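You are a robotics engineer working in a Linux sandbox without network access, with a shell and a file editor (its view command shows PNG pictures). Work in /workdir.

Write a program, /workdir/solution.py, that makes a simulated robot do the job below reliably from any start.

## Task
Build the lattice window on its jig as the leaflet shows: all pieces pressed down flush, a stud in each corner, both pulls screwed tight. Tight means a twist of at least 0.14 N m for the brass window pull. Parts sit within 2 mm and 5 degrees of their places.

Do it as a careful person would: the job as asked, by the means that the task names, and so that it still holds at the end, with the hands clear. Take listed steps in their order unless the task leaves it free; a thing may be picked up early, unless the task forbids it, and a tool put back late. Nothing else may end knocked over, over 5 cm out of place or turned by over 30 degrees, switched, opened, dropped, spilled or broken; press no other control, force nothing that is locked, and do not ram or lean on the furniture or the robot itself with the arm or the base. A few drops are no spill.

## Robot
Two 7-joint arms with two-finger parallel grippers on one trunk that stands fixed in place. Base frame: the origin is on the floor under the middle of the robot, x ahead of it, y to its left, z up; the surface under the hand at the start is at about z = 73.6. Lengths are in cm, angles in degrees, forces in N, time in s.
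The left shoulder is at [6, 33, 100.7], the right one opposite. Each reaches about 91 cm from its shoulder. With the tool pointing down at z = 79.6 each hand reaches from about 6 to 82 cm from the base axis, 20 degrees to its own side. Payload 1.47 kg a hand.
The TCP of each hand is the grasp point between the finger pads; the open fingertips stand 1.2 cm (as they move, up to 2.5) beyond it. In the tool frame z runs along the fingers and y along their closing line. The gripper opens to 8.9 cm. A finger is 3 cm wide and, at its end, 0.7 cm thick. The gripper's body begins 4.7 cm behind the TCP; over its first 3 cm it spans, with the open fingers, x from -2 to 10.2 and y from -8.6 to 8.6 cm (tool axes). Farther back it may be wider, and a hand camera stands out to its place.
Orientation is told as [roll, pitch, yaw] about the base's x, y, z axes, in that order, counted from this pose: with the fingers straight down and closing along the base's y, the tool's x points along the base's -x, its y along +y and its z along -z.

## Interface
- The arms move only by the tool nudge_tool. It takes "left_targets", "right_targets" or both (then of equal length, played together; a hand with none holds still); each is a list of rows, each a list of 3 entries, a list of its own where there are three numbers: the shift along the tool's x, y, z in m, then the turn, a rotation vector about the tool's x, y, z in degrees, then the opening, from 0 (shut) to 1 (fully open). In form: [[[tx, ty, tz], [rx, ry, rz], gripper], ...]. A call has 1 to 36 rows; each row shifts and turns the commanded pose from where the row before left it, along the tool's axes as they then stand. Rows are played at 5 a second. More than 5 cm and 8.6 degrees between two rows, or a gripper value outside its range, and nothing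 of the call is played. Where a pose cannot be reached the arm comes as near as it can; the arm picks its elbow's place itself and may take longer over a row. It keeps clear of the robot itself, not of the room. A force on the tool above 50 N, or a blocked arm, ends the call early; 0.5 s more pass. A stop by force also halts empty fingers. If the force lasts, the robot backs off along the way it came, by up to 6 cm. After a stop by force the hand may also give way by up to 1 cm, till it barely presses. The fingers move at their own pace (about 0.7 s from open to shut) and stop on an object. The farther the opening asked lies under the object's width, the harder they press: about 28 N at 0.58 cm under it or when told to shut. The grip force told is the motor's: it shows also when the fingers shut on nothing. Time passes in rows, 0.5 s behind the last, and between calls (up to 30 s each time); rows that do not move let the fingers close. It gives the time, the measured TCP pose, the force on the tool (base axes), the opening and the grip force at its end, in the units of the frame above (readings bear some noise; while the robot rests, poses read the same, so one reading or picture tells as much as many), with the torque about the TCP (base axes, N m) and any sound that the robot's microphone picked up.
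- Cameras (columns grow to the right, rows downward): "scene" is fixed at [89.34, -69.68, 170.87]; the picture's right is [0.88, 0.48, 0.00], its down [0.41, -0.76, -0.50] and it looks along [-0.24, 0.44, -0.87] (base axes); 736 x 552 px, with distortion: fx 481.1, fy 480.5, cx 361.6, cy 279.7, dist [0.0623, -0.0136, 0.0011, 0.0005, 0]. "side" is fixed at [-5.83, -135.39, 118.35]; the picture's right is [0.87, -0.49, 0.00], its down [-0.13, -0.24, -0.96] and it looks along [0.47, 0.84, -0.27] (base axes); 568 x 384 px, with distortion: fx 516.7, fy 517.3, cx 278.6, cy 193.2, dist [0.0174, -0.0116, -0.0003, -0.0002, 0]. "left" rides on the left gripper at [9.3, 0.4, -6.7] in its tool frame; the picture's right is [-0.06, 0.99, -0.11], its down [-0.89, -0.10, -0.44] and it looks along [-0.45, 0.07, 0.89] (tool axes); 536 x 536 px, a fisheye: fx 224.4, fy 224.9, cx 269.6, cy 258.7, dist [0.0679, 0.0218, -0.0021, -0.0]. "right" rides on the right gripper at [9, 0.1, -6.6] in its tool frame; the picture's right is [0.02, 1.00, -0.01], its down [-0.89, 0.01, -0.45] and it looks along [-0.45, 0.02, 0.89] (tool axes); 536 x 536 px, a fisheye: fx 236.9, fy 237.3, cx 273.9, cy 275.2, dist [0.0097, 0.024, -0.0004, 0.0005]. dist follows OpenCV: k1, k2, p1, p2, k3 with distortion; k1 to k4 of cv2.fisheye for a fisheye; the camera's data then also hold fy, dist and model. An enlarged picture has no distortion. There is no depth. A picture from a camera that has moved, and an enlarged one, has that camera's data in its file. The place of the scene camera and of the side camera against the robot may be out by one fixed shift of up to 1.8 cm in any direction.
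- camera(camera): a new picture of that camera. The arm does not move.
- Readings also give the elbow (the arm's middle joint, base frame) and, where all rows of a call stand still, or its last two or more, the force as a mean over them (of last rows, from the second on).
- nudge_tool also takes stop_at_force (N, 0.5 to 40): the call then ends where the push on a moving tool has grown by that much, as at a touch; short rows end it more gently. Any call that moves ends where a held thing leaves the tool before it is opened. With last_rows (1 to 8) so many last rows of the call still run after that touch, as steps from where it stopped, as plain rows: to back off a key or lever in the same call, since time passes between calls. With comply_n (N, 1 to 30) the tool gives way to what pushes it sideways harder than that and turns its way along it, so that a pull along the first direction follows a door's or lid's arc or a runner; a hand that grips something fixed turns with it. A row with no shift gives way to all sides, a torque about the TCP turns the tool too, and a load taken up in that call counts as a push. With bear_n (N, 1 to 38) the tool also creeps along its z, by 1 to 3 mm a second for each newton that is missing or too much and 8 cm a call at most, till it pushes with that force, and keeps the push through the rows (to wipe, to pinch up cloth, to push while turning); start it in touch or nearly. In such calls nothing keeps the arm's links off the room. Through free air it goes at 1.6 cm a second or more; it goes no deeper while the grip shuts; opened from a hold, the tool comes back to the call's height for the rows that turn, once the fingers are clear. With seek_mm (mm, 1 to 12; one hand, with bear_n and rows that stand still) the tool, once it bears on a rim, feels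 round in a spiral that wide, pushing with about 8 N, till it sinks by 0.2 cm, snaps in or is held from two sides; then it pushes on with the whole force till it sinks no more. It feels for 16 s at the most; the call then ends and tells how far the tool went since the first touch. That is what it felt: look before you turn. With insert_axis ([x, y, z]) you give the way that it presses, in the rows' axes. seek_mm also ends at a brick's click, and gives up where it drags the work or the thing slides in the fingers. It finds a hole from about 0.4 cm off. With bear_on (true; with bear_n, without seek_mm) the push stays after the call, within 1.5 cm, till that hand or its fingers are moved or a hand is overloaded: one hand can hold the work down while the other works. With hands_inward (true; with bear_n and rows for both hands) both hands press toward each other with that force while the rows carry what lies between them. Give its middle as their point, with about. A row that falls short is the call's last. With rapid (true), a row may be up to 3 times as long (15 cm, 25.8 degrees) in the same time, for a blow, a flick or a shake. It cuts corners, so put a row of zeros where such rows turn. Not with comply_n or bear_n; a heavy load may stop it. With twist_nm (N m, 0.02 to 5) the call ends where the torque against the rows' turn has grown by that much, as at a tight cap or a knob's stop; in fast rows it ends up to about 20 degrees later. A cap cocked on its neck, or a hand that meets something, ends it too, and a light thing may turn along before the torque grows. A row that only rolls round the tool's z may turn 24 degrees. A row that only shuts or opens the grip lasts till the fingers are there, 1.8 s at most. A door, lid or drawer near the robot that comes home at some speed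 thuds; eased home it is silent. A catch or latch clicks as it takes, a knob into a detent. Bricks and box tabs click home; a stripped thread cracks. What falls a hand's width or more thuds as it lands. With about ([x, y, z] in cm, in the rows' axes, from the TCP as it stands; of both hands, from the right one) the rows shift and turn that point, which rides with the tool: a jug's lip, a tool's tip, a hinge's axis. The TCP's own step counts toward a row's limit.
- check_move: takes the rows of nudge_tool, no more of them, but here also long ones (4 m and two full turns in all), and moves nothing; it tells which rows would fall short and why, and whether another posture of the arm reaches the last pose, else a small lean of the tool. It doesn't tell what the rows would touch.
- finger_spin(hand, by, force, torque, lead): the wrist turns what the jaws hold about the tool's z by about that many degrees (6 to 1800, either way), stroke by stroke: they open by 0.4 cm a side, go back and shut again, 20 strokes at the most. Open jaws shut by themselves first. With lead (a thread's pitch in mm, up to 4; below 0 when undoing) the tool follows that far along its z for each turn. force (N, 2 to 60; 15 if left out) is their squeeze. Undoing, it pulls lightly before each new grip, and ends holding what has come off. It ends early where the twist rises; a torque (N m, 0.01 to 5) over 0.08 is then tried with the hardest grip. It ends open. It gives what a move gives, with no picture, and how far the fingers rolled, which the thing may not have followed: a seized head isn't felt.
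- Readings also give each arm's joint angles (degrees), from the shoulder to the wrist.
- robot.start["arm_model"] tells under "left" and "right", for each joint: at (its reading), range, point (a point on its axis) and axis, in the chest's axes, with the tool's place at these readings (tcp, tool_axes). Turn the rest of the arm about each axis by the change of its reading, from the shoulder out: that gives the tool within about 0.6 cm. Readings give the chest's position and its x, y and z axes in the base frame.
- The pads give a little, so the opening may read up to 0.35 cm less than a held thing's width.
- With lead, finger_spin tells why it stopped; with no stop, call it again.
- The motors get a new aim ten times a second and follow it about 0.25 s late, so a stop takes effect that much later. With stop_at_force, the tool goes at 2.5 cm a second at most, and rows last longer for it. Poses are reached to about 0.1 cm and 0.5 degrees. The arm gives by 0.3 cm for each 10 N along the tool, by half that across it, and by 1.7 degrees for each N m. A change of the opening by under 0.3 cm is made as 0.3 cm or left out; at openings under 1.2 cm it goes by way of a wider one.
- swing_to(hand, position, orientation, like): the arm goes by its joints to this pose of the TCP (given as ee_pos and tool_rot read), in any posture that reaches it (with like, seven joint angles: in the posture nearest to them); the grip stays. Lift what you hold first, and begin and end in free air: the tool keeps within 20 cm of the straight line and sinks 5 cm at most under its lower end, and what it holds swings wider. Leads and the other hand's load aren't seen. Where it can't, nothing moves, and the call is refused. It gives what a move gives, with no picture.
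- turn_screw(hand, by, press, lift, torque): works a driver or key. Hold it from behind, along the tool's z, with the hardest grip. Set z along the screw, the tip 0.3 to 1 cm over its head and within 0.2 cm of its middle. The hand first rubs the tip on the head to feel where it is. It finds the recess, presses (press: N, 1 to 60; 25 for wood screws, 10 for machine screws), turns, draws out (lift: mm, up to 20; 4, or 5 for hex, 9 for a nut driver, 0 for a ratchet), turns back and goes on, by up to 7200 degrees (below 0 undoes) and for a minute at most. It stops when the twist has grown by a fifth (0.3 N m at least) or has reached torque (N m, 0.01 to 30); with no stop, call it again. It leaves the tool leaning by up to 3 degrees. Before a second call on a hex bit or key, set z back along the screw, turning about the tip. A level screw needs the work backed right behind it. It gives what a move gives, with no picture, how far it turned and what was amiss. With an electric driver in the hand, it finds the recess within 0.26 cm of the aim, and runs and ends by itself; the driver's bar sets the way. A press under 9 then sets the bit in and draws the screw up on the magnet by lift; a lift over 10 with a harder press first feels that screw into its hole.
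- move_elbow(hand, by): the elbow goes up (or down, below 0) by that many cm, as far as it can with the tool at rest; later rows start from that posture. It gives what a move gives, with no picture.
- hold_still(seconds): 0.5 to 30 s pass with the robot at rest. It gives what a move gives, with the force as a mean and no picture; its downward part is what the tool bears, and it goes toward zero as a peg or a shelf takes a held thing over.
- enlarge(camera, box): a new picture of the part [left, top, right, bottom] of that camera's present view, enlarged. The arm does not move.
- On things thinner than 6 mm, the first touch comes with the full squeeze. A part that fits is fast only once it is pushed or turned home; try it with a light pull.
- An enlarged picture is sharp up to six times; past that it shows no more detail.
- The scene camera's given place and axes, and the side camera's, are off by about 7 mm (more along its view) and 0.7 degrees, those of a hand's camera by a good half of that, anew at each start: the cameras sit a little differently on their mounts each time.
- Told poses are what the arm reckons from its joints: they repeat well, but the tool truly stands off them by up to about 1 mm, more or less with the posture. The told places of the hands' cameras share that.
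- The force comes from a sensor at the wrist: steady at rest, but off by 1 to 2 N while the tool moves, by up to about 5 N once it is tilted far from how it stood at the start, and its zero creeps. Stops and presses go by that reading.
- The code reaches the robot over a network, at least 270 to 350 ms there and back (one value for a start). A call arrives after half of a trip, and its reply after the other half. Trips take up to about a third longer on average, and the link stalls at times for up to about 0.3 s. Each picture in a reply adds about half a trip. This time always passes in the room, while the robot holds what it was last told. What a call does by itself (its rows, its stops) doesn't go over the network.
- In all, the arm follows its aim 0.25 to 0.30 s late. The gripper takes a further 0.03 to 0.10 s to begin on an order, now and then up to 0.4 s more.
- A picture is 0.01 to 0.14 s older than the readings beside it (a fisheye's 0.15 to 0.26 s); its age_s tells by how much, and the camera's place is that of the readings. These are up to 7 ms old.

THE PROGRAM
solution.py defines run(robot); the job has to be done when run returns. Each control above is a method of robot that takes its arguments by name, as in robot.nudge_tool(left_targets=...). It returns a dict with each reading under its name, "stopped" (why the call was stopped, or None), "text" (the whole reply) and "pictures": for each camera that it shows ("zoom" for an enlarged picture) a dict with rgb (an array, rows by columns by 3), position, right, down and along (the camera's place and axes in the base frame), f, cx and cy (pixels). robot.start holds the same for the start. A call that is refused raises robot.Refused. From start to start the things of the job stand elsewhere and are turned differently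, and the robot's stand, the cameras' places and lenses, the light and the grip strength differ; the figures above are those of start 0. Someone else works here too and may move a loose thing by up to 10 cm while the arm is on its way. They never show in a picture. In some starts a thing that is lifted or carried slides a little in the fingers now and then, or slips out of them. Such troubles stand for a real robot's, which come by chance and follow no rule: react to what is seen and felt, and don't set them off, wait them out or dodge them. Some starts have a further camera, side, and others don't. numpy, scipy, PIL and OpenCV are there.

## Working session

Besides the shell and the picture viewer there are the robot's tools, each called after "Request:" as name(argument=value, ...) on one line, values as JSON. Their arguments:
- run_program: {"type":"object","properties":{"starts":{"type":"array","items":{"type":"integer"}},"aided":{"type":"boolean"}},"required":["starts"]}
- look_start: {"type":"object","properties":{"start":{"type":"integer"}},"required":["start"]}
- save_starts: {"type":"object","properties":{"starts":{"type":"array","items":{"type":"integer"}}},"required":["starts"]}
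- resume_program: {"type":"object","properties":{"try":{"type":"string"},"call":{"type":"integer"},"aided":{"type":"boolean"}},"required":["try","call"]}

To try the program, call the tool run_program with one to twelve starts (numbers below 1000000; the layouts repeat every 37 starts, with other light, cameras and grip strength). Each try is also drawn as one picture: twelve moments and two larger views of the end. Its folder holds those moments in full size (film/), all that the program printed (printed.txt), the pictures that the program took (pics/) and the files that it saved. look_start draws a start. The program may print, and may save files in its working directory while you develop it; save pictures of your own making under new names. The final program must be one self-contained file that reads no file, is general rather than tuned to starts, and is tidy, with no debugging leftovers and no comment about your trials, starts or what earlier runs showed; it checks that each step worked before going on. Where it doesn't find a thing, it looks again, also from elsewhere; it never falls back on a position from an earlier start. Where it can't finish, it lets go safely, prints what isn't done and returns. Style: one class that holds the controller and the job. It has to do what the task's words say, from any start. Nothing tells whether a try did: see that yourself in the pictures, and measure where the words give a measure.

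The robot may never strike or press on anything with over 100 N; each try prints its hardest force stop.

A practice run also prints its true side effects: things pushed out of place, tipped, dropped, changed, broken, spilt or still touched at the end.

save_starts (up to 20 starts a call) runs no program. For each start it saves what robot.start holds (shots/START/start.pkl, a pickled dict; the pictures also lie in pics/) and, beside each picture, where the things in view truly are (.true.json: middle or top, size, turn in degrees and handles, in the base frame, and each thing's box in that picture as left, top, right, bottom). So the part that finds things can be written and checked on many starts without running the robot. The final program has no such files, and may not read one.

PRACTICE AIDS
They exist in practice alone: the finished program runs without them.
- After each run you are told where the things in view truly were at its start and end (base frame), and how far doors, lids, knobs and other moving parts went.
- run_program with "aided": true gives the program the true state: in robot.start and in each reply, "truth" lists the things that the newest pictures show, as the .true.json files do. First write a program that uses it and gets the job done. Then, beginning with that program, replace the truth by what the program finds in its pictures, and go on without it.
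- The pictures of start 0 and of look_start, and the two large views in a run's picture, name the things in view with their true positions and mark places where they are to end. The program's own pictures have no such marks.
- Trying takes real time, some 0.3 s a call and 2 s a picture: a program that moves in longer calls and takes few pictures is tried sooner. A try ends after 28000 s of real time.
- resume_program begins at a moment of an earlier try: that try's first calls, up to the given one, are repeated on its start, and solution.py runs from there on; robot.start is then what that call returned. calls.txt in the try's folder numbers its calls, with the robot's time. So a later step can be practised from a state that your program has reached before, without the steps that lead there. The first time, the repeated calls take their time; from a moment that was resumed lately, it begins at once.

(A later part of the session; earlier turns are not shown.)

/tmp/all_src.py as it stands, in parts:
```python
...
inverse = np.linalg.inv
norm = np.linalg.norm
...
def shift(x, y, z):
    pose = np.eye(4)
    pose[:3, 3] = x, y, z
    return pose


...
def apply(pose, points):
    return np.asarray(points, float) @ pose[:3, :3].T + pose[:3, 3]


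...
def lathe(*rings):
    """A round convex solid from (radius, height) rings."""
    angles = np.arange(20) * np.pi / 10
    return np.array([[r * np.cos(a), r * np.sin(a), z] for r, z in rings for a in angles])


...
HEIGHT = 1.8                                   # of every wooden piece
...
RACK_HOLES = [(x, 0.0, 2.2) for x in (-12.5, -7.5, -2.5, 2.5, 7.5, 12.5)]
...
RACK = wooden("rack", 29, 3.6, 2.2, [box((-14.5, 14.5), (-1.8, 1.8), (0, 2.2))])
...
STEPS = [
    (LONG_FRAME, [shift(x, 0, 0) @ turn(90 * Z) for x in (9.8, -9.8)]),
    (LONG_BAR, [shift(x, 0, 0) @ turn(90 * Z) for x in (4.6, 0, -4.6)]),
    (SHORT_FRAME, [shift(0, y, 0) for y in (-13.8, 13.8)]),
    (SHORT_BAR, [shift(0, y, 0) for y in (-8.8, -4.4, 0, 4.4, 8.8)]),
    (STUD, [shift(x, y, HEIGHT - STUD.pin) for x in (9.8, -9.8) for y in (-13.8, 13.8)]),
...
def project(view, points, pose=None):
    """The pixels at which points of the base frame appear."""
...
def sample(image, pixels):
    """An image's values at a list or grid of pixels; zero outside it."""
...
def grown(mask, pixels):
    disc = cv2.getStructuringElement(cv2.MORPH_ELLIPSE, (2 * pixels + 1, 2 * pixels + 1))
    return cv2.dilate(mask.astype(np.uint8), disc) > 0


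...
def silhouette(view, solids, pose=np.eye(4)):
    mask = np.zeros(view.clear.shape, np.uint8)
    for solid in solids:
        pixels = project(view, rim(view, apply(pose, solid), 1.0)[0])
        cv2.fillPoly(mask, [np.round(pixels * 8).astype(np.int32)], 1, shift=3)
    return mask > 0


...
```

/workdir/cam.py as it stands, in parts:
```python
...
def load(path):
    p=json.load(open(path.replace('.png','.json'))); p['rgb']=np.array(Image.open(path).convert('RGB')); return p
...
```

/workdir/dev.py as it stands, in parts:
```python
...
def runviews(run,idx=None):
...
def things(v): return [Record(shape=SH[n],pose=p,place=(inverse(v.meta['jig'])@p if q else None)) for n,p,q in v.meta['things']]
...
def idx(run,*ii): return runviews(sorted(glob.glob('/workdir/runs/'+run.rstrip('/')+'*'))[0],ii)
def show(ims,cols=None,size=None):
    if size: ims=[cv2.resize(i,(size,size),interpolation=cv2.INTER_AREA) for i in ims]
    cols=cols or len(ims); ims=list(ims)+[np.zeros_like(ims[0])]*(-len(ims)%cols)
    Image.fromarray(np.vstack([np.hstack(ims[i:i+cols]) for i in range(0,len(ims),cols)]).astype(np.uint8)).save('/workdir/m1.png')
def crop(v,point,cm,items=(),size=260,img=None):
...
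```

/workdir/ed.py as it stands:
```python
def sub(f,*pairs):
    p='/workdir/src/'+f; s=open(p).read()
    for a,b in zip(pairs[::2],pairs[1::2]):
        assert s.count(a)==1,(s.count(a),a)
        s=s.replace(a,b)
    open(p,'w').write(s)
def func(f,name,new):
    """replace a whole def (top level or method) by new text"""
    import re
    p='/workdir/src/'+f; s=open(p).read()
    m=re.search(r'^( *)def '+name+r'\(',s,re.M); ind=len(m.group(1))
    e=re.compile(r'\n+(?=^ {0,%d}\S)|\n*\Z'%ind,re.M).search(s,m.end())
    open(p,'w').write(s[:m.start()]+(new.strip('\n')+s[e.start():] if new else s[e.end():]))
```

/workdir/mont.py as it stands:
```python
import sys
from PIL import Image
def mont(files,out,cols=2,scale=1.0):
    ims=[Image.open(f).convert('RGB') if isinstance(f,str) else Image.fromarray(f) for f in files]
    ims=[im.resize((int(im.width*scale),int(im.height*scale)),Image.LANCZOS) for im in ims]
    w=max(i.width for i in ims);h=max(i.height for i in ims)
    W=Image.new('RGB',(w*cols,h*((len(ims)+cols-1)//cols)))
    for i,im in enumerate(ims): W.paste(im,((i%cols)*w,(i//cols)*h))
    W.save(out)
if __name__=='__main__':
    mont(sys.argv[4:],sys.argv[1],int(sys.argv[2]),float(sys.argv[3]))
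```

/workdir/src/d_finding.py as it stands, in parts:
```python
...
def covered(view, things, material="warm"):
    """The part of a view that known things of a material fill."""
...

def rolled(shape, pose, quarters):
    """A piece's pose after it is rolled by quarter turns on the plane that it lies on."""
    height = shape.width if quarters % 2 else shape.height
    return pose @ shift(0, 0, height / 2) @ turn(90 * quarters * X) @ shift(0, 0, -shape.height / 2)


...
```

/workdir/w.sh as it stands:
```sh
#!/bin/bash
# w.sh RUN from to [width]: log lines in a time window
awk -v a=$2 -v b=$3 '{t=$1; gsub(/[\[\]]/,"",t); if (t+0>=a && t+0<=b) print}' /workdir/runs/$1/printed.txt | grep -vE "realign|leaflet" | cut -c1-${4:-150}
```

```bash
cd /workdir && cat src/e_room.py && ./w.sh 047_start26 150 420 170 | head -50
```

```text
# ---------------------------------------------------------------- room for the hand

@functools.lru_cache(maxsize=None)
def hand_points(opening):
    """Points on the undersides of the fingers, gripper, camera and wrist, in the tool's frame."""
    pad, tip = opening / 2, tip_depth(opening)
    across, links = np.linspace(-1.5, 1.5, 9), np.linspace(0, 1, 6)[:, None]
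    side = np.vstack([
        box(across, (pad, pad + 0.35, pad + 0.7), (tip, tip - 0.55)),
        box(across, (pad, pad + 0.9, pad + 1.25), (tip - 1.1,)),
        box(across[::2], (pad, pad + 1.25), (tip - 2, tip - 3, tip - 4.3)),
        *[(1 - links) * [1.5 * x, pad + 1.5, tip - 4.3] + links * [x, 6.3 + 0.26 * opening, tip - 7.4]
          for x in (-1, 1)]])
    return np.vstack([side, side * [1, -1, 1],
                      box((-2, 0, 2), np.linspace(-5.5, 5.5, 7), (-4.8,)),
                      box((-5.2,), (-1.7, 0, 1.7), (-9, -13.5)),
                      box((9.2, 10.2), (-1.6, 0, 1.6), (-5.9,)),
                      box((7.6, 11.7), (-1.6, 0, 1.6), (-7.9,)),
                      lathe((5.5, -19), (6.5, -24), (6.5, -28))[::2]])


def prism(middle, direction, half_length, half_width, radius, top):
    """An obstacle: a rounded rectangle that stands on the table."""
    yaw = np.radians(heading(direction))
    return [*middle[:2], np.cos(yaw), np.sin(yaw), half_length, half_width, radius, top]


def prisms_of(thing):
    shape, pose = thing.shape, thing.pose
    if shape.turned:
        return [prism(apply(pose, solid).mean(0), pose[:3, 2],
                      np.ptp(solid[:, 2]) / 2 * norm(pose[:2, 2]) * 0.6, 0, solid[:, 0].max(),
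                      apply(pose, solid)[:, 2].max()) for solid in shape.solids]
    across = np.cross(Z, pose[:3, 0])
    cuts = np.linspace(-0.5, 0.5, 2 if abs(pose[2, 0]) < 0.01 else 7) * shape.length
    parts = [apply(pose, box(ends, (-shape.width / 2, shape.width / 2), (0, shape.height)))
             for ends in zip(cuts, cuts[1:])]
    return [prism(part.mean(0), pose[:3, 0], (cuts[1] - cuts[0]) / 2, np.ptp(part @ across) / 2,
                  0, part[:, 2].max()) for part in parts]


def jig_prisms(jig):
    solids = GUIDES.solids + [box((-12.2, 12.2), (-16.2, 16.2), (0,))]
    return [prism(apply(jig, solid).mean(0), jig[:3, 0], *np.ptp(solid[:, :2], axis=0) / 2,
                  0, apply(jig, solid)[:, 2].max()) for solid in solids]


def gap_to(prisms, points):
    """The least distance of points from obstacles, below zero inside one; 3 cm at the most."""
    points = points[points[:, 2] < prisms[:, 7].max() + 3]
    if not len(points):
        return 3.0
    middle = points[:, :2].mean(0)
    span = norm(points[:, :2] - middle, axis=1).max() + norm(prisms[:, 4:6], axis=1) + 4
    x, y, cos, sin, length, width, radius, top = prisms[norm(prisms[:, :2] - middle, axis=1) < span].T
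    dx, dy, above = points[:, :1] - x, points[:, 1:2] - y, points[:, 2:] - top
    a, b = np.abs(dx * cos + dy * sin) - length, np.abs(dy * cos - dx * sin) - width
    beside = np.hypot(np.maximum(a, 0), np.maximum(b, 0)) + np.minimum(np.maximum(a, b), 0) - radius
    gaps = np.hypot(np.maximum(beside, 0), np.maximum(above, 0)) + np.minimum(np.maximum(beside, above), 0)
    return float(gaps.min(initial=3.0))


def backed(pose, distance):
    """A tool's pose raised along its finger pads, as nearly straight up as they allow."""
    up = Z - pose[2, 1] * pose[:3, 1]
    return shift(*distance * up / norm(up)) @ pose


def bar_grasp(along, yaw, pitch, depth, top=HEIGHT):
    """The tool's pose in a piece's frame, its lowest corner so deep under the piece's top."""
    tip = [along, 0, top - depth + 1.5 * np.sin(np.radians(pitch))]
    return tool_pose(tip, yaw, pitch) @ shift(0, 0, -2.5)


def hole(shape, pose, cost, place=None):
    """A target for a stud or pull, from the pose that it has when seated there."""
    mouth = apply(pose, shape.pin * Z)
    return Record(pose=pose, place=place, mouth=mouth, surface=mouth[2], leeway=shape.pin - 0.5,
                  spins=range(0, 360, 15), cost=cost)


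def tipped(shape, pose, angle):
    """A piece's pose when it is tipped over one of its long lower edges."""
    edge = -np.sign(angle) * shape.width / 2
    return pose @ shift(0, edge, 0) @ turn(angle * X) @ shift(0, -edge, 0)


[152] inspect stud [48.38 -6.47  1.98] [0. 0. 1.] 0.95 views 26
[166] inspect stud [48.32 22.99  2.04] [0. 0. 1.] 0.95 views 29
[179] inspect stud [ 56.16 -11.2    0.72] [ 0.99 -0.16 -0.01] 0.75 views 32
[179] survey missing [] views 7
[179] plan long frame piece 0.26 [-9.8  0.   0. ] 0
[179] take long frame piece left [2.2  0.   0.45] 0 3.5
[200]   closed  2.4 [-0.02 -0.03 -0.02]
[206]   in hand [ 0.02 -0.   -0.  ] [ 0.    0.   -0.05] 1.0
[206]   jig seen [0.01 0.02 0.01] [ 0.01 -0.02 -0.1 ] 0.99
[215]   lowered left -0.03 [-0.02  0.05] [-0.6, 0.2, 2.3] None
[236] plan long frame piece 3.18 [9.73 0.   0.39] 19
[236] take long frame piece left [-2.2   0.    0.71] 10 3.5
[244]   seen [ 0.41  0.33 -0.  ] [-0.01 -0.    0.31] 0.7 0
[248]   closed  2.4 [ 0.15 -0.01 -0.01]
[250]   DETOUR -9.0 [2.7 2.7] [3. 3.]
[255]   in hand [ 0.37 -0.   -0.  ] [ 0.   -0.   -0.09] 0.84
[255]   jig seen [-0.02 -0.07 -0.  ] [-0.01 -0.01 -0.  ] 1.0
[264]   lowered left 0.29 [ 0.08 -0.06] [0.4, -0.2, 4.4] None
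[273]   press left [ 9.8 11.5  1.8] pitch 20.0 proud 0.57 [-0.1, -0.2, 1.4] None
[274] SETBACK 1
[308]   wood long frame piece [79.81  5.17 73.31] 91.08 [0.55]
[308]   wood long frame piece [79.51  5.28 74.89] 91.31 [0.98 0.6  0.8  0.66 0.74 0.57 0.66 0.88]
[324] inspect piece long frame piece [79.51  5.26 75.79] [0.3  0.31 0.35 0.22 0.99 0.37 0.39 0.7  0.84 0.45 0.44 0.61] -> 0 [0.02 0.01 1.  ] view 52
[324] survey missing [] views 42
[324] plan long frame piece inf
[324] DRAG long frame piece [79.44  5.15 75.78] [ 4.82 -2.64  0.  ] right
[341]   dragged [-0.3, -0.1, -0.2] [ 3.15 -1.72 -0.85]
[343] SETBACK 2
[376]   wood long frame piece [79.79  4.63 73.33] 91.4 [0.56]
[376]   wood long frame piece [79.39  4.77 74.88] 91.77 [0.92 0.64 0.8  0.72 0.68 0.58 0.64 0.75]
[390] inspect piece long frame piece [79.41  4.74 75.77] [0.16 0.27 0.22 0.24 0.97 0.27 0.46 0.37 0.74 0.45 0.39 0.57] -> 0 [0.02 0.   1.  ] view 65
[390] survey missing [] views 55
[390] plan long frame piece inf
[390] DRAG long frame piece [79.39  4.76 75.79] [ 4.85 -2.6   0.  ] left
[405]   dragged [0.6, -0.2, 0.2] [ 2.3  -1.15 -0.35]
[407] SETBACK 3
```

```bash
cd /workdir && cat dev.py devhooks.py w.sh sm.sh build.sh; ls; ls -d */ | head -30
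```

```text
import glob, json, os
from PIL import Image
open('/tmp/all_src.py','w').write(''.join(open(f).read() for f in sorted(glob.glob('/workdir/src/*.py')))); exec(compile(open('/tmp/all_src.py').read(),'/tmp/all_src.py','exec'))
from mont import mont
np.set_printoptions(precision=2,suppress=True,linewidth=160)
def loadpic(path):
    p=json.load(open(path.replace('.png','.json'))); p['rgb']=np.array(Image.open(path).convert('RGB')); return p
def draw(view,items,scale=1,img=None):
    im=np.ascontiguousarray(view.rgb.astype(np.uint8)) if img is None else img
    im=cv2.resize(im,None,fx=scale,fy=scale,interpolation=cv2.INTER_CUBIC)
    for solids,pose in items:
        for s in solids:
            px=(project(view,rim(view,apply(pose,s),0.5)[0])+0.5)*scale-0.5
            cv2.polylines(im,[np.round(px*8).astype(np.int32)],True,(0,255,255),1,cv2.LINE_AA,3)
    return im
import pickle
def runviews(run,idx=None):
    V=pickle.load(open(run+'/views.pkl','rb'))
    fa=[f for f in sorted(glob.glob(run+'/pics/*.png'),key=lambda f:int(os.path.basename(f).split('_')[0])) if not os.path.basename(f).startswith('000')]
    fs=[]
    for d in V[::-1]:
        while True:
            f=fa.pop(); j=json.load(open(f.replace('.png','.json')))
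            if abs(j['cx']-d['cx'])<1e-6 and abs(j['f']-d['f'])<1e-6: break
        fs.insert(0,f)
    out=[]
    for i in (range(len(V)) if idx is None else idx):
        d=V[i]; v=make_view(loadpic(fs[i])); assert abs(v.lens['cx']-d['cx'])<1e-6
        v.pose=d['pose']; v.tool=d['tool']; v.clear=np.unpackbits(d['clear'])[:v.clear.size].reshape(v.clear.shape)>0; v.meta=d; v.file=fs[i]; v.index=i; out.append(v)
    return out
def log(*a): print(*[round(x,2) if isinstance(x,float) else x for x in a])
def truth(start):
    seen={}
    for f in glob.glob(f'/workdir/shots/{start}/pics/*.true.json'):
        for th in json.load(open(f))['things']: seen[(th['name'],tuple(th['centre']))]=th
    return list(seen.values())
SH={s.name:s for s in [RACK]+[s for s,_ in STEPS]}
def things(v): return [Record(shape=SH[n],pose=p,place=(inverse(v.meta['jig'])@p if q else None)) for n,p,q in v.meta['things']]
def at(run,*clocks):
    run=sorted(glob.glob('/workdir/runs/'+run.rstrip('/')+'*'))[0]
    V=pickle.load(open(run+'/views.pkl','rb')); c=np.array([d['clock'] for d in V])
    return runviews(run,[int(np.abs(c-t).argmin()) for t in clocks])
def idx(run,*ii): return runviews(sorted(glob.glob('/workdir/runs/'+run.rstrip('/')+'*'))[0],ii)
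def show(ims,cols=None,size=None):
    if size: ims=[cv2.resize(i,(size,size),interpolation=cv2.INTER_AREA) for i in ims]
    cols=cols or len(ims); ims=list(ims)+[np.zeros_like(ims[0])]*(-len(ims)%cols)
    Image.fromarray(np.vstack([np.hstack(ims[i:i+cols]) for i in range(0,len(ims),cols)]).astype(np.uint8)).save('/workdir/m1.png')
def crop(v,point,cm,items=(),size=260,img=None):
    c=project(v,point); h=cm*v.lens['f']/norm(point-v.pose[:3,3]); k=size/2/h
    M=np.array([[k,0,size/2-k*c[0]],[0,k,size/2-k*c[1]]])
    im=cv2.warpAffine(np.clip(v.rgb if img is None else img,0,255).astype(np.uint8),M,(size,size),flags=cv2.INTER_CUBIC)
    for solids,pose in items:
        for s in solids:
            px=project(v,rim(v,apply(pose,s),0.5)[0])*k+M[:,2]
            cv2.polylines(im,[np.round(px*8).astype(np.int32)],True,(0,255,255),1,cv2.LINE_AA,3)
    return im
def offline(start,ck=None,view=None):
    """a builder with no robot, from a checkpoint or from a logged view"""
    st=pickle.load(open(f'/workdir/shots/{start}/start.pkl','rb'))
    R=Record(start=st,camera=lambda camera:st)
    b=WindowBuilder(R)
    if ck:
        d=pickle.load(open(ck,'rb')); T=[(n,p,q) for n,p,q,r in d.pop('things')]; b.__dict__.update(d)
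    else:
        m=view.meta; b.jig,b.table,b.leaflet=m['jig'],m['table'],m['leaflet']; T=[(n,p,inverse(b.jig)@p if q else None) for n,p,q in m['things']]
    P=dict((s.name,p) for s,p in STEPS)
    b.things=[Record(shape=SH[n],pose=p,place=None if q is None else min(P[n],key=lambda x:norm((x-q)[:3,3]))) for n,p,q in T]
    return b


import pickle as _pk, os as _os
np.set_printoptions(precision=2, suppress=True, linewidth=200, legacy="1.25")
_B = []
_V = []
def log(*a):
    print("[%.0f]" % (_B[0].reading["clock"] if _B else 0), *[round(x, 2) if isinstance(x, float) else x for x in a])
def keep(b, view):
    if not _B: _B.append(b)
    _V.append(dict(pose=view.pose, told=view.told, tool=view.tool, clear=np.packbits(view.clear), clock=b.reading["clock"], f=view.lens["f"], cx=view.lens["cx"],
                   jig=b.jig, table=b.table, things=[(t.shape.name, t.pose, t.place is not None) for t in b.things], err=dict(b.mount_error), leaflet=b.leaflet))
    view.index = len(_V) - 1
_run = run
def run(robot):
    try:
        _run(robot)
    finally:
        _pk.dump(_V, open("views.pkl", "wb"))
    print(" " * 2450 + ".") if len(_V) > 30 else None
def checkpoint(b, name):
    d = {k: v for k, v in b.__dict__.items() if k not in ("robot", "reading", "lens", "things")}
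    d["things"] = [(t.shape.name, t.pose, t.place, getattr(t, "rough", None)) for t in b.things]
    _pk.dump(d, open("ck_%s.pkl" % name, "wb")); log("CHECKPOINT", name, b.reading["clock"])
def restore(robot):
    import base64
    b = WindowBuilder(robot); d = _pk.loads(base64.b64decode(_CK)); _B.append(b)
    S = {s.name: (s, p) for s, p in STEPS + [(RACK, [])]}
    d["things"] = [Record(shape=S[n][0], pose=p, rough=r, place=None if q is None else [x for x in S[n][1] if np.allclose(x, q, atol=0.5)][0]) for n, p, q, r in d["things"]]
    b.__dict__.update(d); return b
#!/bin/bash
# w.sh RUN from to [width]: log lines in a time window
awk -v a=$2 -v b=$3 '{t=$1; gsub(/[\[\]]/,"",t); if (t+0>=a && t+0<=b) print}' /workdir/runs/$1/printed.txt | grep -vE "realign|leaflet" | cut -c1-${4:-150}
#!/bin/bash
# summary of anomalies
for d in /workdir/runs/$1*; do echo "== $(basename $d)"; grep -v '^[ .]*$' $d/printed.txt | awk '/SETBACK/{print prev} /SETBACK|PUT|STOP|SLID|SOUGHT|screwed|built|missing \[\(|handed|Error/{print; next} /lowered left/{if ($4>0.8) print} /press/{for(i=1;i<NF;i++) if($i=="proud" && ($(i+1)>0.12||$(i+1)<-0.22)) print} {prev=$0}' | cut -c1-${2:-110} | head -${3:-30}; done
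#!/bin/bash
# usage: build.sh [extra-main.py [checkpoint.pkl]]  (dev build with logging)
cd /workdir; cat src/*.py $1 devhooks.py > solution.py
[ -n "$2" ] && echo "_CK='$(base64 -w0 $2)'" >> solution.py
python3 -m py_compile solution.py
__pycache__
build.sh
cal0.pkl
cam.py
ck_s13.pkl
dev.py
devhooks.py
e.py
ed.py
explib.py
final.py
jigpos.py
m1.png
meas.py
meas2.py
mont.py
pics
pr.sh
runs
shots
sm.sh
sol_026_dev.py
sol_040_dev.py
sol_044_dev.py
sol_047_dev.py
solution.py
src
start0
t1.py
t10.py
t11.py
t12.py
t13.py
t14.py
t15.py
t2.py
t3.py
t4.py
t5.py
t6.py
t7.py
t8.py
t9.py
w.sh
x_drag.py
x_go.py
x_ins.py
x_main.py
x_roll.py
x_small.py
x_spin.py
x_survey.py
x_tw.py
__pycache__/
pics/
runs/
shots/
src/
start0/
```

```bash
cd /workdir && for d in runs/040* runs/044* runs/047*; do awk -v d=$(basename $d) '/ take /{w=($3=="long"||$3=="short"); n=$3" "$4; k=0} /^\[[0-9]+\]   seen/{k++; if(w) print d, n, $0}' $d/printed.txt; done | cut -c1-140; echo; for d in runs/040* runs/044* runs/047*; do awk -v d=$(basename $d) '/ take /{w=($3=="long"||$3=="short"); n=$3" "$4; k=0} /in hand|SLID/{if(w && $NF<0.9) print d, n, $0}' $d/printed.txt; done | cut -c1-140
```

```text
040_start37 long frame [198]   seen [-0.61 -0.28  0.  ] [-0.   -0.   -0.58] 0.01 0
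040_start41 long frame [245]   seen [-0.01  0.01  0.02] [-0.01  0.02 -0.02] 0.83 0
040_start49 long lattice [455]   seen [0. 0. 0.] [-0.  0.  0.] 0.0 0
044_start42 short lattice [786]   seen [-0.16  0.15 -0.01] [-0.    0.01  0.19] 0.99 0
044_start43 long frame [299]   seen [-0.02  0.   -0.02] [-0.01 -0.03  0.01] 0.84 0
044_start46 long lattice [300]   seen [0. 0. 0.] [ 0. -0.  0.] 0.0 0
044_start52 short lattice [771]   seen [-0.22  0.04 -0.  ] [ 0.   -0.    0.03] 0.97 0
044_start53 short lattice [910]   seen [-0.21 -0.02 -0.01] [-0.    0.01 -0.15] 0.98 0
044_start55 short lattice [852]   seen [0. 0. 0.] [0. 0. 0.] 0.0 0
047_start21 long lattice [350]   seen [-0.25  0.02 -0.01] [-0.    0.01 -0.13] 0.98 0
047_start23 long frame [580]   seen [ 0.34  0.02 -0.13] [ 0.01 -0.   -0.02] 0.97 False
047_start23 long frame [659]   seen [ 0.29 -0.2  -0.08] [-0.   -0.01 -0.01] 0.98 True
047_start26 long frame [244]   seen [ 0.41  0.33 -0.  ] [-0.01 -0.    0.31] 0.7 0
047_start75 long lattice [520]   seen [ 0.2  -0.05  0.03] [-0.    0.    0.19] 1.0 0
047_start77 short lattice [988]   seen [-0.17  0.12 -0.01] [0.   0.01 0.12] 0.97 0
047_start78 long frame [229]   seen [0. 0. 0.] [ 0. -0.  0.] 0.0 0

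040_start18 short lattice [803]   in hand [-0.01  0.   -0.  ] [-0.    0.   -0.16] 0.84
040_start39 long frame [190]   in hand [ 0.11  0.   -0.  ] [-0.    0.   -0.11] 0.76
040_start40 long frame [343]   in hand [ 0.02  0.   -0.  ] [-0.    0.   -0.11] 0.84
040_start40 short lattice [839]   in hand [-0.01  0.    0.  ] [-0.    0.   -0.12] 0.76
040_start49 short frame [698]   in hand [ 0.02  0.   -0.  ] [-0.    0.    0.16] 0.88
040_start49 short lattice [949]   in hand [0. 0. 0.] [-0.   -0.   -0.07] 0.69
044_start42 short lattice [847]   in hand [ 0. -0.  0.] [0.   0.   0.02] 0.53
044_start42 short lattice [847]   SLID [ 0.47  0.   -1.46] [-0.   10.21  0.  ] 0.67
044_start43 short lattice [791]   in hand [-0.01 -0.    0.  ] [ 0.    0.   -0.19] 0.75
044_start46 short lattice [680]   in hand [-0.02  0.    0.  ] [-0.   -0.   -0.17] 0.88
047_start26 long frame [255]   in hand [ 0.37 -0.   -0.  ] [ 0.   -0.   -0.09] 0.84
047_start76 short frame [507]   in hand [ 0.1  0.  -0. ] [-0.    0.    0.14] 0.73
047_start77 long lattice [485]   in hand [-0. -0. -0.] [ 0.   -0.   -0.36] 0.86
047_start77 short lattice [658]   in hand [ 0.03  0.   -0.  ] [-0.   -0.   -0.22] 0.73
047_start77 short lattice [778]   in hand [ 0.04 -0.    0.  ] [ 0.    0.   -0.08] 0.73
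047_start77 short lattice [887]   in hand [ 0.04 -0.    0.  ] [0.   0.   0.24] 0.77
047_start78 long frame [302]   in hand [-0.04 -0.   -0.  ] [0.   0.   0.11] 0.86
```

```bash
cd /workdir && cat > /tmp/e.py <<'EOF'
from ed import *
sub('d_finding.py','''def rolled(shape, pose, quarters):''','''def end_error(view, shape, pose, others):
    """Along how many cm of a piece's line a view shows wood beyond its ends, or none between them."""
    along = np.arange(-shape.length / 2 - 4.5, shape.length / 2 + 4.5, 0.1)
    pixels = project(view, apply(pose, np.outer(along, X) + HEIGHT / 2 * Z))
    wrong = view.masks["warm"] != silhouette(view, shape.solids, pose)
    return 0.1 * sample(wrong & view.clear & ~grown(covered(view, others), 3), pixels).sum()


def rolled(shape, pose, quarters):''')
EOF
PYTHONPATH=/workdir python3 /tmp/e.py; cat > t16.py <<'EOF'
from dev import *
import sys,re
for run in [r for a in sys.argv[1:] for r in sorted(glob.glob('/workdir/runs/'+a+'*'))]:
    V=pickle.load(open(run+'/views.pkl','rb')); c=np.array([d['clock'] for d in V]); out=[]; ids=[]
    for l in open(run+'/printed.txt'):
        m=re.match(r'\[(\d+)\] take ((long|short) \w+ \w+) ',l)
        if m: i=int(np.searchsorted(c,int(m[1])+1.2)); ids+=[(i,m[2]),(i+1,m[2])]
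    ids=[x for x in ids if x[0]<len(V)]
    for v,(i,name) in zip(runviews(run,[i for i,_ in ids]),ids):
        T=things(v); L=[t for t in T if t.shape.name==name and t.place is None]
        if not L or v.lens.get('model')!='fisheye': continue
        def d(t):
            p=apply(inverse(t.pose),apply(v.tool,2.5*Z)); return abs(p[1])+max(0,abs(p[0])-12)
        t=min(L,key=d); e=end_error(v,t.shape,t.pose,[o for o in T if o is not t])
        out.append('%.1f'%e+('@%d'%v.meta['clock'] if e>1.2 else ''))
    print(os.path.basename(run),*out)
EOF
python3 t16.py 044 047
```

```text
044_start42 0.4 0.5 0.9 1.4@314 0.2 0.2 0.3 0.6 0.2 0.2 1.3@515 1.3@521 1.0 1.1 0.3 0.3 0.3 0.3 0.1 0.0 0.2 0.5 0.5 0.1
044_start43 0.2 0.8 0.2 0.5 0.4 0.2 0.1 0.0 0.0 0.2 0.0 0.0 1.1 1.0 0.8 0.9 0.3 0.2 0.1 0.0 0.0 0.0 0.0 0.0 0.4 0.2
044_start46 0.3 0.4 0.7 0.6 0.2 27.4@300 0.3 0.2 0.3 0.2 0.1 0.1 0.7 1.1 0.9 1.2@597 0.2 0.2 0.3 0.2 0.1 0.3 0.1 0.0 0.2 0.4
044_start47 0.3 0.3 0.5 0.1 0.2 0.2 0.0 0.2 0.2 0.0 0.0 0.0 0.2 0.2 0.9 1.0 0.7 1.1 0.5 0.2 0.2 0.1 0.1 0.2 0.1 0.0 0.8 0.6
044_start48 0.9 1.2 0.3 0.4 0.2 0.3 0.2 0.0 0.2 0.3 0.8 1.0 0.6 0.7 0.3 0.2 0.3 0.1 0.3 0.3 0.3 0.1 0.3 0.0
044_start50 0.4 0.5 0.5 0.6 0.4 0.5 0.4 0.5 0.2 0.1 0.1 0.0 0.8 0.9 0.7 0.6 0.5 0.5 0.5 0.2 0.3 0.3 0.3 0.0 0.2 0.0
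044_start51 0.3 0.7 0.3 0.0 0.5 0.6 0.2 0.0 0.2 0.4 1.1 1.2 0.9 1.2 0.3 0.5 0.2 0.2 0.2 0.3 0.2 0.5 0.5 0.5
044_start52 0.7 1.0 0.2 0.3 0.2 0.2 0.5 0.2 0.4 0.4 1.2@572 1.2@578 1.2 1.4@622 0.4 0.2 0.3 0.3 0.4 0.5 0.8 0.5 0.3 0.2
044_start53 0.4 0.3 0.5 0.4 0.2 0.5 0.2 0.3 0.3 0.1 1.0 1.3@569 0.8 1.2 0.3 0.1 0.2 0.0 0.3 0.2 0.2 0.3 0.4 0.4
044_start54 0.7 1.4@200 0.4 0.4 0.2 0.2 0.1 0.1 0.0 0.1 1.1 1.1 0.7 1.1 0.2 0.6 0.3 0.3 0.4 0.3 0.4 0.6 0.2 0.0 0.2 0.0
044_start55 0.8 0.5 0.3 0.4 0.3 0.2 0.2 0.2 0.1 0.0 0.6 0.9 0.6 1.1 0.5 0.3 0.1 0.0 0.5 0.6 0.4 0.6 21.2@852 0.2 0.3
044_start56 0.7 1.3@236 0.1 0.0 0.1 0.2 0.2 0.2 0.2 0.0 0.8 1.2 0.5 0.7 0.3 0.2 0.3 0.3 0.2 0.2 0.2 0.0 0.3 0.0
047_start20 0.4 0.3 0.4 0.5 0.5 0.2 0.2 0.2 0.3 0.1 0.6 1.1 1.0 1.1 0.3 0.3 0.6 0.4 0.4 0.0 0.3 0.2 0.0 0.0
047_start21 0.5 0.9 0.2 0.6 0.3 0.1 0.4 1.3@354 0.2 0.6 1.1 1.0 0.8 1.2@531 0.4 0.0 0.3 0.3 0.3 0.3 0.2 0.2 0.2 0.3 1.1 1.3@867
047_start22 0.4 0.3 0.9 1.3@315 0.5 0.5 0.4 0.2 0.4 0.2 0.7 0.9 0.9 1.1 0.5 0.6 0.5 0.4 0.6 0.6 0.2 0.4 0.6 0.6
047_start23 0.7 0.5 0.0 0.0 0.1 0.3 0.2 0.3 0.2 0.1 0.3 0.1 0.5 0.3 0.5 0.3 0.2 0.2
047_start24 0.2 0.0 0.1 0.3 0.0 0.0 0.1 0.1 0.0 0.1 0.9 1.0 1.0 1.1 0.5 1.0 0.5 0.9 0.5 0.3 0.3 0.3 0.4 0.0 0.6 0.3 0.2 0.2
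047_start25 0.4 1.0 0.3 0.5 0.3 0.3 0.2 0.2 0.1 0.0 0.9 0.7 0.7 0.9 0.0 0.3 0.3 0.0 0.4 0.2 0.2 0.5 0.4 0.0
047_start26 1.0 1.2 0.3 5.0@243
047_start74 0.5 0.1 0.4 0.0 0.5 0.6 0.3 0.6 0.6 0.5 0.6 0.8 0.6 0.6 0.1 0.3 0.4 0.8 0.4 0.7 0.2 0.1 0.2 0.0
047_start75 0.1 0.1 0.3 0.8 0.3 0.0 0.3 0.3 0.4 0.4 0.6 0.1 0.9 1.0 0.5 1.0 0.3 0.3 0.3 0.3 0.4 0.2 0.2 0.1 0.6 0.3
047_start76 0.1 0.4 0.2 0.1 0.3 0.3 0.4 0.2 0.0 0.0 0.8 0.8 0.2 0.2 0.3 0.0 0.3 0.3 0.3 0.3 0.5 0.0 0.3 0.0
047_start77 0.7 0.7 0.3 0.0 0.4 0.6 0.2 0.4 0.2 0.1 0.9 1.0 0.7 0.8 0.3 0.2 0.4 0.5 0.4 0.5 0.1 0.3 0.3 0.5
047_start78 29.0@228 0.7 0.7 0.2 0.1 0.5 0.6 0.5 0.3 0.3 0.0 0.3 0.4 0.6 0.6 0.9 1.1 0.6 0.3 0.5 0.3 0.6 0.3 0.2 0.4 0.3 0.2 0.5 0.2
```

```bash
cd /workdir && grep -n "SOUGHT" runs/047_start22/printed.txt | cut -c1-140; ./w.sh 047_start22 1040 1420 170 | tail -48
```

```text
57:[556]   SOUGHT [-0.01 -0.02  0.71] [-0.14 -0.05  0.  ]  it sank a [-0.3  0.4  1.1]
65:[632]   SOUGHT [ 0.01 -0.    0.62] [-0.06 -0.02 -0.03]  [-0.2  0.8  0.1]
78:[732]   SOUGHT [-0.01  0.01  0.84] [-0.19 -0.02  0.01]  it sank a [ 0.3 -0.5  1.3]
85:[789]   SOUGHT [-0.02  0.02  0.65] [-0.16  0.13 -0.08] it sank an [ 0.8 -0.3  0.3]
92:[845]   SOUGHT [-0.08  0.03  0.79] [-0.17 -0.01  0.03]  it sank a [-0.1  0.1  1.4]
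99:[898]   SOUGHT [-0.   -0.01  0.76] [-0.12 -0.03  0.05]  it sank a [-0.6  0.   1.4]
136:[1179]   SOUGHT [ 0.02 -0.04  0.65] [-0.54  0.4  -0.05]  [ 0.4 -1.6  1.2]
[1042]   closed  1.55 [-0.04  0.01 -0.07]
[1048]   in hand [ 0.14  0.02 -0.07] [-0.12  2.17  0.  ] 1.0
[1048]   hole [-0.06 -0.04  0.  ] 1.0 view 109
[1057]   lowered [0.04 0.01 0.02] of 1.23 [0.0, -0.7, -0.1]
[1064]   press right [ -9.8  -13.8    3.25] pitch 0.0 proud -0.12 [0.3, -0.7, 0.7] None
[1069] move stud 16.41 from [44.83 18.7  75.58] [ 1.    0.07 -0.07] to [57.86 23.71 75.64] [-0. -1.  0.] 0.11 3.3
[1069] take stud left [ 0.6  -0.    2.05] 1 3.3
[1086]   seen [ 0.39 -0.02  0.  ] [-0. -0. -0.] 0.85 True
[1091]   closed  1.61 [ 0.09  0.02 -0.02]
[1106]   lowered [0.03 0.01 0.01] of 1.39 [-0.6, -0.4, -0.3]
[1120] inspect stud [57.83 21.86  0.73] [-0.   -1.   -0.01] 0.88 views 113
[1124] move stud 13.2 from [57.83 21.86 75.56] [-0.   -1.   -0.01] to [70.72 14.75 77.2 ] [0. 0. 1.] 0.94 3.3
[1124] take stud left [0.07 0.   1.95] 36 3.3
[1138]   seen [ 0.02 -0.01  0.  ] [-0.  0. -0.] 0.81 True
[1142]   closed  1.61 [0.09 0.   0.16]
[1148]   in hand [ 0.24 -0.02 -0.03] [-0.18 -0.92 -0.  ] 0.85
[1148]   hole [ 0.1 -0.5  0. ] 0.98 view 119
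[1159]   lowered [ 0.02 -0.04  0.65] of 0.56 [-0.7, 0.1, 0.4]
[1179]   SOUGHT [ 0.02 -0.04  0.65] [-0.54  0.4  -0.05]  [ 0.4 -1.6  1.2]
[1188]   press left [ 9.8  13.8   3.25] pitch 0.0 proud 0.09 [-0.8, -0.4, 0.7] None
[1192]   press left [ 9.8  13.8   3.25] pitch 0.0 proud -1.43 [-1.4, 0.5, 1.9] None
[1193] SETBACK 1
[1248] inspect stud [62.82 11.01  2.72] [-1.    0.    0.02] 0.68 views 130
[1261] inspect stud [53.78 -6.52  3.41] [-0.81  0.    0.59] 0.5 views 133
[1271] inspect stud [58.39 -6.5   3.3 ] [-0.8   0.02  0.6 ] 0.59 views 136
[1281] inspect stud [53.49 -2.19  3.13] [-0.87  0.2   0.44] 0.64 views 139
[1290] inspect stud [58.01 -2.36  2.61] [-0.23  0.03  0.97] 0.41 views 142
[1290] survey missing [('stud', 1)] views 120
[1300]   UNWIND right [-135.4, 82.4, 126.9, 164.0, -66.1, 71.0, 33.9]
[1346] inspect stud [62.81 11.01  2.72] [-1.    0.   -0.01] 0.69 views 155
[1360] inspect stud [53.85 -6.34  3.36] [-0.69 -0.37  0.63] 0.43 views 158
[1370] inspect stud [58.52 -6.35  3.17] [-0.69 -0.38  0.62] 0.54 views 161
[1379] inspect stud [58.11  1.94  2.56] [-0.6   0.21  0.77] 0.38 views 164
[1389] inspect stud [53.67  2.77  3.1 ] [-0.72 -0.34  0.6 ] 0.31 views 167
[1389] survey missing [('stud', 1)] views 145
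[1389] SETBACK 2
[1399]   UNWIND right [-136.5, 70.4, 127.6, 162.3, -62.7, 60.2, 33.8]
```

```bash
cd /workdir && for d in runs/040* runs/044* runs/047*; do awk -v d=$(basename $d) '/ take /{n=$3} /  hole /{h=$0} /  lowered \[/{l=$0} /SOUGHT/{if(n=="stud"||n=="pull") print d, n, substr(h,1,48), "|", substr(l,8,60), "|", substr($0,8,100)}' $d/printed.txt; done | cut -c1-230; cat runs/04[047]*/printed.txt | grep -c "take stud"
```

```text
040_start37 pull [1178]   hole [ 0.   -0.25  0.  ] 0.95 view 130 |   lowered [0.04 0.01 0.8 ] of 0.78 [-1.4, -1.7, 2.4] |   SOUGHT [0.04 0.01 0.8 ] [0.1  0.36 0.35] it sank an [-0.6 -0.2 -0.4]
040_start37 pull [1471]   hole [-0.13  0.71  0.  ] 0.65 view 140 |   lowered [-0.04 -0.    0.91] of 0.78 [0.0, -0.6, -0.7] |   SOUGHT [-0.04 -0.    0.91] [ 0.26 -0.54  0.52]  it sank a [-1.  -0.4  0.5]
040_start39 stud [1146]   hole [-0.03  0.02  0.  ] 1.0 view 139 |   lowered [0.05 0.02 1.18] of 1.5 [0.2, 0.7, -0.9] |   SOUGHT [0.05 0.02 1.18] [ 0.08  0.01 -0.13] it sank an [-0.1  0.2  1.1]
040_start39 pull [1522]   hole [-0.   -0.27  0.  ] 0.95 view 157 |   lowered [-0.07  0.04  0.83] of 0.78 [-0.3, 1.0, 0.3] |   SOUGHT [-0.07  0.04  0.83] [0.17 0.41 0.42] it sank an [-0.7 -0.7  0.2]
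040_start40 stud [1251]   hole [-0.   -0.09  0.  ] 1.0 view 121 |   lowered [-0.03 -0.02  1.02] of 1.1 [0.4, -0.4, 0.2] |   SOUGHT [-0.03 -0.02  1.02] [-0.12 -0.05 -0.18]  it sank a [0.7 0.3 0.9]
040_start41 stud [991]   hole [-0.03  0.03  0.  ] 1.0 view 95 |   lowered [0.04 0.01 0.78] of 1.23 [0.4, 1.3, -0.1] |   SOUGHT [0.04 0.01 0.78] [-0.03 -0.03 -0.22]  [-0.6  1.4  0.7]
040_start44 stud [987]   hole [ 0.02 -0.02  0.  ] 1.0 view 105 |  lowered [-0.    0.05  0.92] of 1.23 [-0.1, 0.2, -0.4] |   SOUGHT [-0.    0.05  0.92] [-0.05  0.01 -0.24]  [0.2 1.4 1.1]
040_start50 stud [1144]   hole [ 0.08 -0.01  0.  ] 1.0 view 132 |   lowered [0.04 0.04 0.84] of 1.23 [-0.4, 0.1, -0.8] |   SOUGHT [0.04 0.04 0.84] [-0.06 -0.04 -0.17]  it sank a [-0.8 -0.4  1.2]
040_start50 pull [1577]   hole [-0.09  0.11 -0.  ] 0.95 view 158 |   lowered [-0.02  0.01  0.8 ] of 0.78 [-0.7, -0.2, 0.0] |   SOUGHT [-0.02  0.01  0.8 ] [-0.04 -0.08  0.5 ]  it sank a [-0.1  0.  -0.6]
044_start50 stud [1058]   hole [-0.01  0.01  0.  ] 1.0 view 113 |   lowered [0.03 0.   0.92] of 1.23 [-0.4, 0.5, 0.1] |   SOUGHT [0.03 0.   0.92] [-0.08  0.05 -0.22] it sank an [-0.3 -0.3  1.5]
044_start54 stud [1130]   hole [ 0.03 -0.08  0.  ] 1.0 view 112 |   lowered [ 0.01 -0.02  0.6 ] of 1.06 [-0.5, -0.3, -0.7] |   SOUGHT [ 0.01 -0.02  0.6 ] [-0.05 -0.01 -0.22] it sank an [ 0.2 -0.3  1.4]
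044_start55 stud [977]   hole [ 0.01 -0.03  0.  ] 1.0 view 99 |  lowered [-0.07 -0.06  0.78] of 1.23 [0.1, -0.1, 0.4] |  SOUGHT [-0.07 -0.06  0.78] [-0.16 -0.11 -0.21]  it sank a [0.  0.1 0.6]
044_start56 stud [1026]   hole [0.02 0.06 0.  ] 1.0 view 99 |   lowered [ 0.03 -0.04  0.99] of 1.23 [-0.8, 0.2, 0.2] |   SOUGHT [ 0.03 -0.04  0.99] [-0.32  0.22 -0.35] it sank an [ 0.8 -1.1 -0.5]
047_start21 stud [976]   hole [ 0.14 -0.02  0.  ] 1.0 view 101 |  lowered [0.   0.   0.83] of 1.23 [0.3, 0.2, 0.1] |   SOUGHT [0.   0.   0.83] [-0.19  0.01 -0.22]  [-0.6 -0.4  0.3]
047_start21 pull [1516]   hole [ 0.32  0.37 -0.  ] 1.0 view 133 |   lowered [0.06 0.04 0.67] of 0.78 [0.2, 1.0, 1.9] |   SOUGHT [0.06 0.04 0.67] [-0.35 -0.37  0.24] it sank an [ 0.8 -0.7 -0.4]
047_start22 stud [1148]   hole [ 0.1 -0.5  0. ] 0.98 view 119 |   lowered [ 0.02 -0.04  0.65] of 0.56 [-0.7, 0.1, 0.4] |   SOUGHT [ 0.02 -0.04  0.65] [-0.54  0.4  -0.05]  [ 0.4 -1.6  1.2]
047_start23 pull [351]   hole [0. 0. 0.] 0.0 view 57 |  lowered [-0.04  0.02  0.86] of 0.73 [-1.0, 0.7, 0.5] |  SOUGHT [-0.04  0.02  0.86] [-0.23 -0.26  0.1 ] it sank an [ 0.  -0.3 -0.3]
047_start25 pull [1491]   hole [0.29 0.14 0.  ] 0.95 view 136 |   lowered [ 0.01 -0.02  0.92] of 0.78 [0.7, 0.4, 0.6] |   SOUGHT [ 0.01 -0.02  0.92] [-0.29 -0.21  0.47] it sank an [ 0.   0.2 -0.4]
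047_start74 stud [993]   hole [0.04 0.03 0.  ] 1.0 view 114 |   lowered [-0.05  0.02  0.95] of 1.23 [0.1, 0.3, -0.9] |   SOUGHT [-0.05  0.02  0.95] [-0.17 -0.05 -0.23]  it sank a [ 0.1 -0.3  1. ]
047_start74 pull [1354]   hole [0. 0. 0.] 0.0 view 160 |   lowered [0.05 0.   0.73] of 0.78 [0.3, 0.2, 1.5] |   SOUGHT [0.05 0.   0.73] [-0.28 -0.14  0.32]  it sank a [ 0.   0.1 -0.5]
047_start75 stud [1033]   hole [ 0.03 -0.06  0.  ] 1.0 view 110 |   lowered [-0.05  0.02  0.81] of 1.23 [0.4, 0.0, -0.9] |   SOUGHT [-0.05  0.02  0.81] [-0.13 -0.12 -0.13]  [-0.1  1.1  0.2]
047_start75 stud [1108]   hole [-0.04 -0.09  0.  ] 1.0 view 114 |   lowered [0.04 0.05 0.87] of 1.23 [-0.1, 0.0, -1.0] |   SOUGHT [0.04 0.05 0.87] [-0.03  0.01 -0.17]  it sank a [ 0.3 -0.1  1. ]
047_start75 pull [1201]   hole [-0.05 -0.1  -0.  ] 0.95 view 122 |   lowered [ 0.04 -0.03  0.88] of 0.8 [0.1, -0.4, -0.4] |   SOUGHT [ 0.04 -0.03  0.88] [0.19 0.08 0.33]  [-1.4 -0.3  0.5]
047_start77 stud [1134]   hole [-0.21  0.33 -0.  ] 1.0 view 103 |   lowered [-0.03 -0.09  0.86] of 1.23 [1.1, -1.0, -0.4] |   SOUGHT [-0.03 -0.09  0.86] [-0.03 -0.14 -0.12] it sank an [-0.7  0.8  1.5]
047_start78 stud [1175]   hole [-0.11  0.15  0.  ] 1.0 view 139 |   lowered [0.07 0.01 0.8 ] of 1.23 [0.4, 0.6, 0.2] |   SOUGHT [0.07 0.01 0.8 ] [-0.02  0.04 -0.31] it sank an [-0.3  0.   0.4]
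047_start78 pull [1341]   hole [-0.29 -0.38 -0.  ] 1.0 view 151 |   lowered [0.11 0.03 0.57] of 0.8 [-0.3, 0.4, 0.0] |   SOUGHT [0.11 0.03 0.57] [ 0.11 -0.    0.41]  [0.5 1.  0.3]
143
```

```bash
cd /workdir && cat > t17.py <<'EOF'
from dev import *
import sys,re
ims=[]
for run,i in [('047_start22',119),('040_start37',130),('040_start37',140),('040_start39',157),('047_start21',133),('047_start25',136),('047_start77',103),('047_start78',151)]:
    v,=idx(run,i); J=v.meta['jig']
    mouths=[apply(J@p,s.pin*Z) for s,ps in STEPS if s.turned for p in ps]+[apply(t.pose,h) for t in things(v) if t.shape is RACK for h in RACK_HOLES]
    tip=apply(v.tool,2*Z); k=int(np.argmin([norm((m-tip)[:2]) for m in mouths])); m=mouths[k]; print(run,i,k,m)
    ims.append(crop(v,m,3.0,[([lathe((0.4,0))],shift(*m))],size=300))
show(ims,4)
EOF
python3 t17.py
```

```text
047_start22 119 1 [70.72 14.75 77.76]
040_start37 130 5 [67.91  3.95 76.26]
040_start37 140 4 [ 65.31 -23.45  76.34]
040_start39 157 5 [61.64 12.94 77.22]
047_start21 133 5 [60.51 15.14 77.64]
047_start25 136 4 [ 65.31 -10.33  76.4 ]
047_start77 103 2 [ 55.29 -14.27  77.19]
047_start78 151 4 [ 69.63 -24.11  76.63]
```

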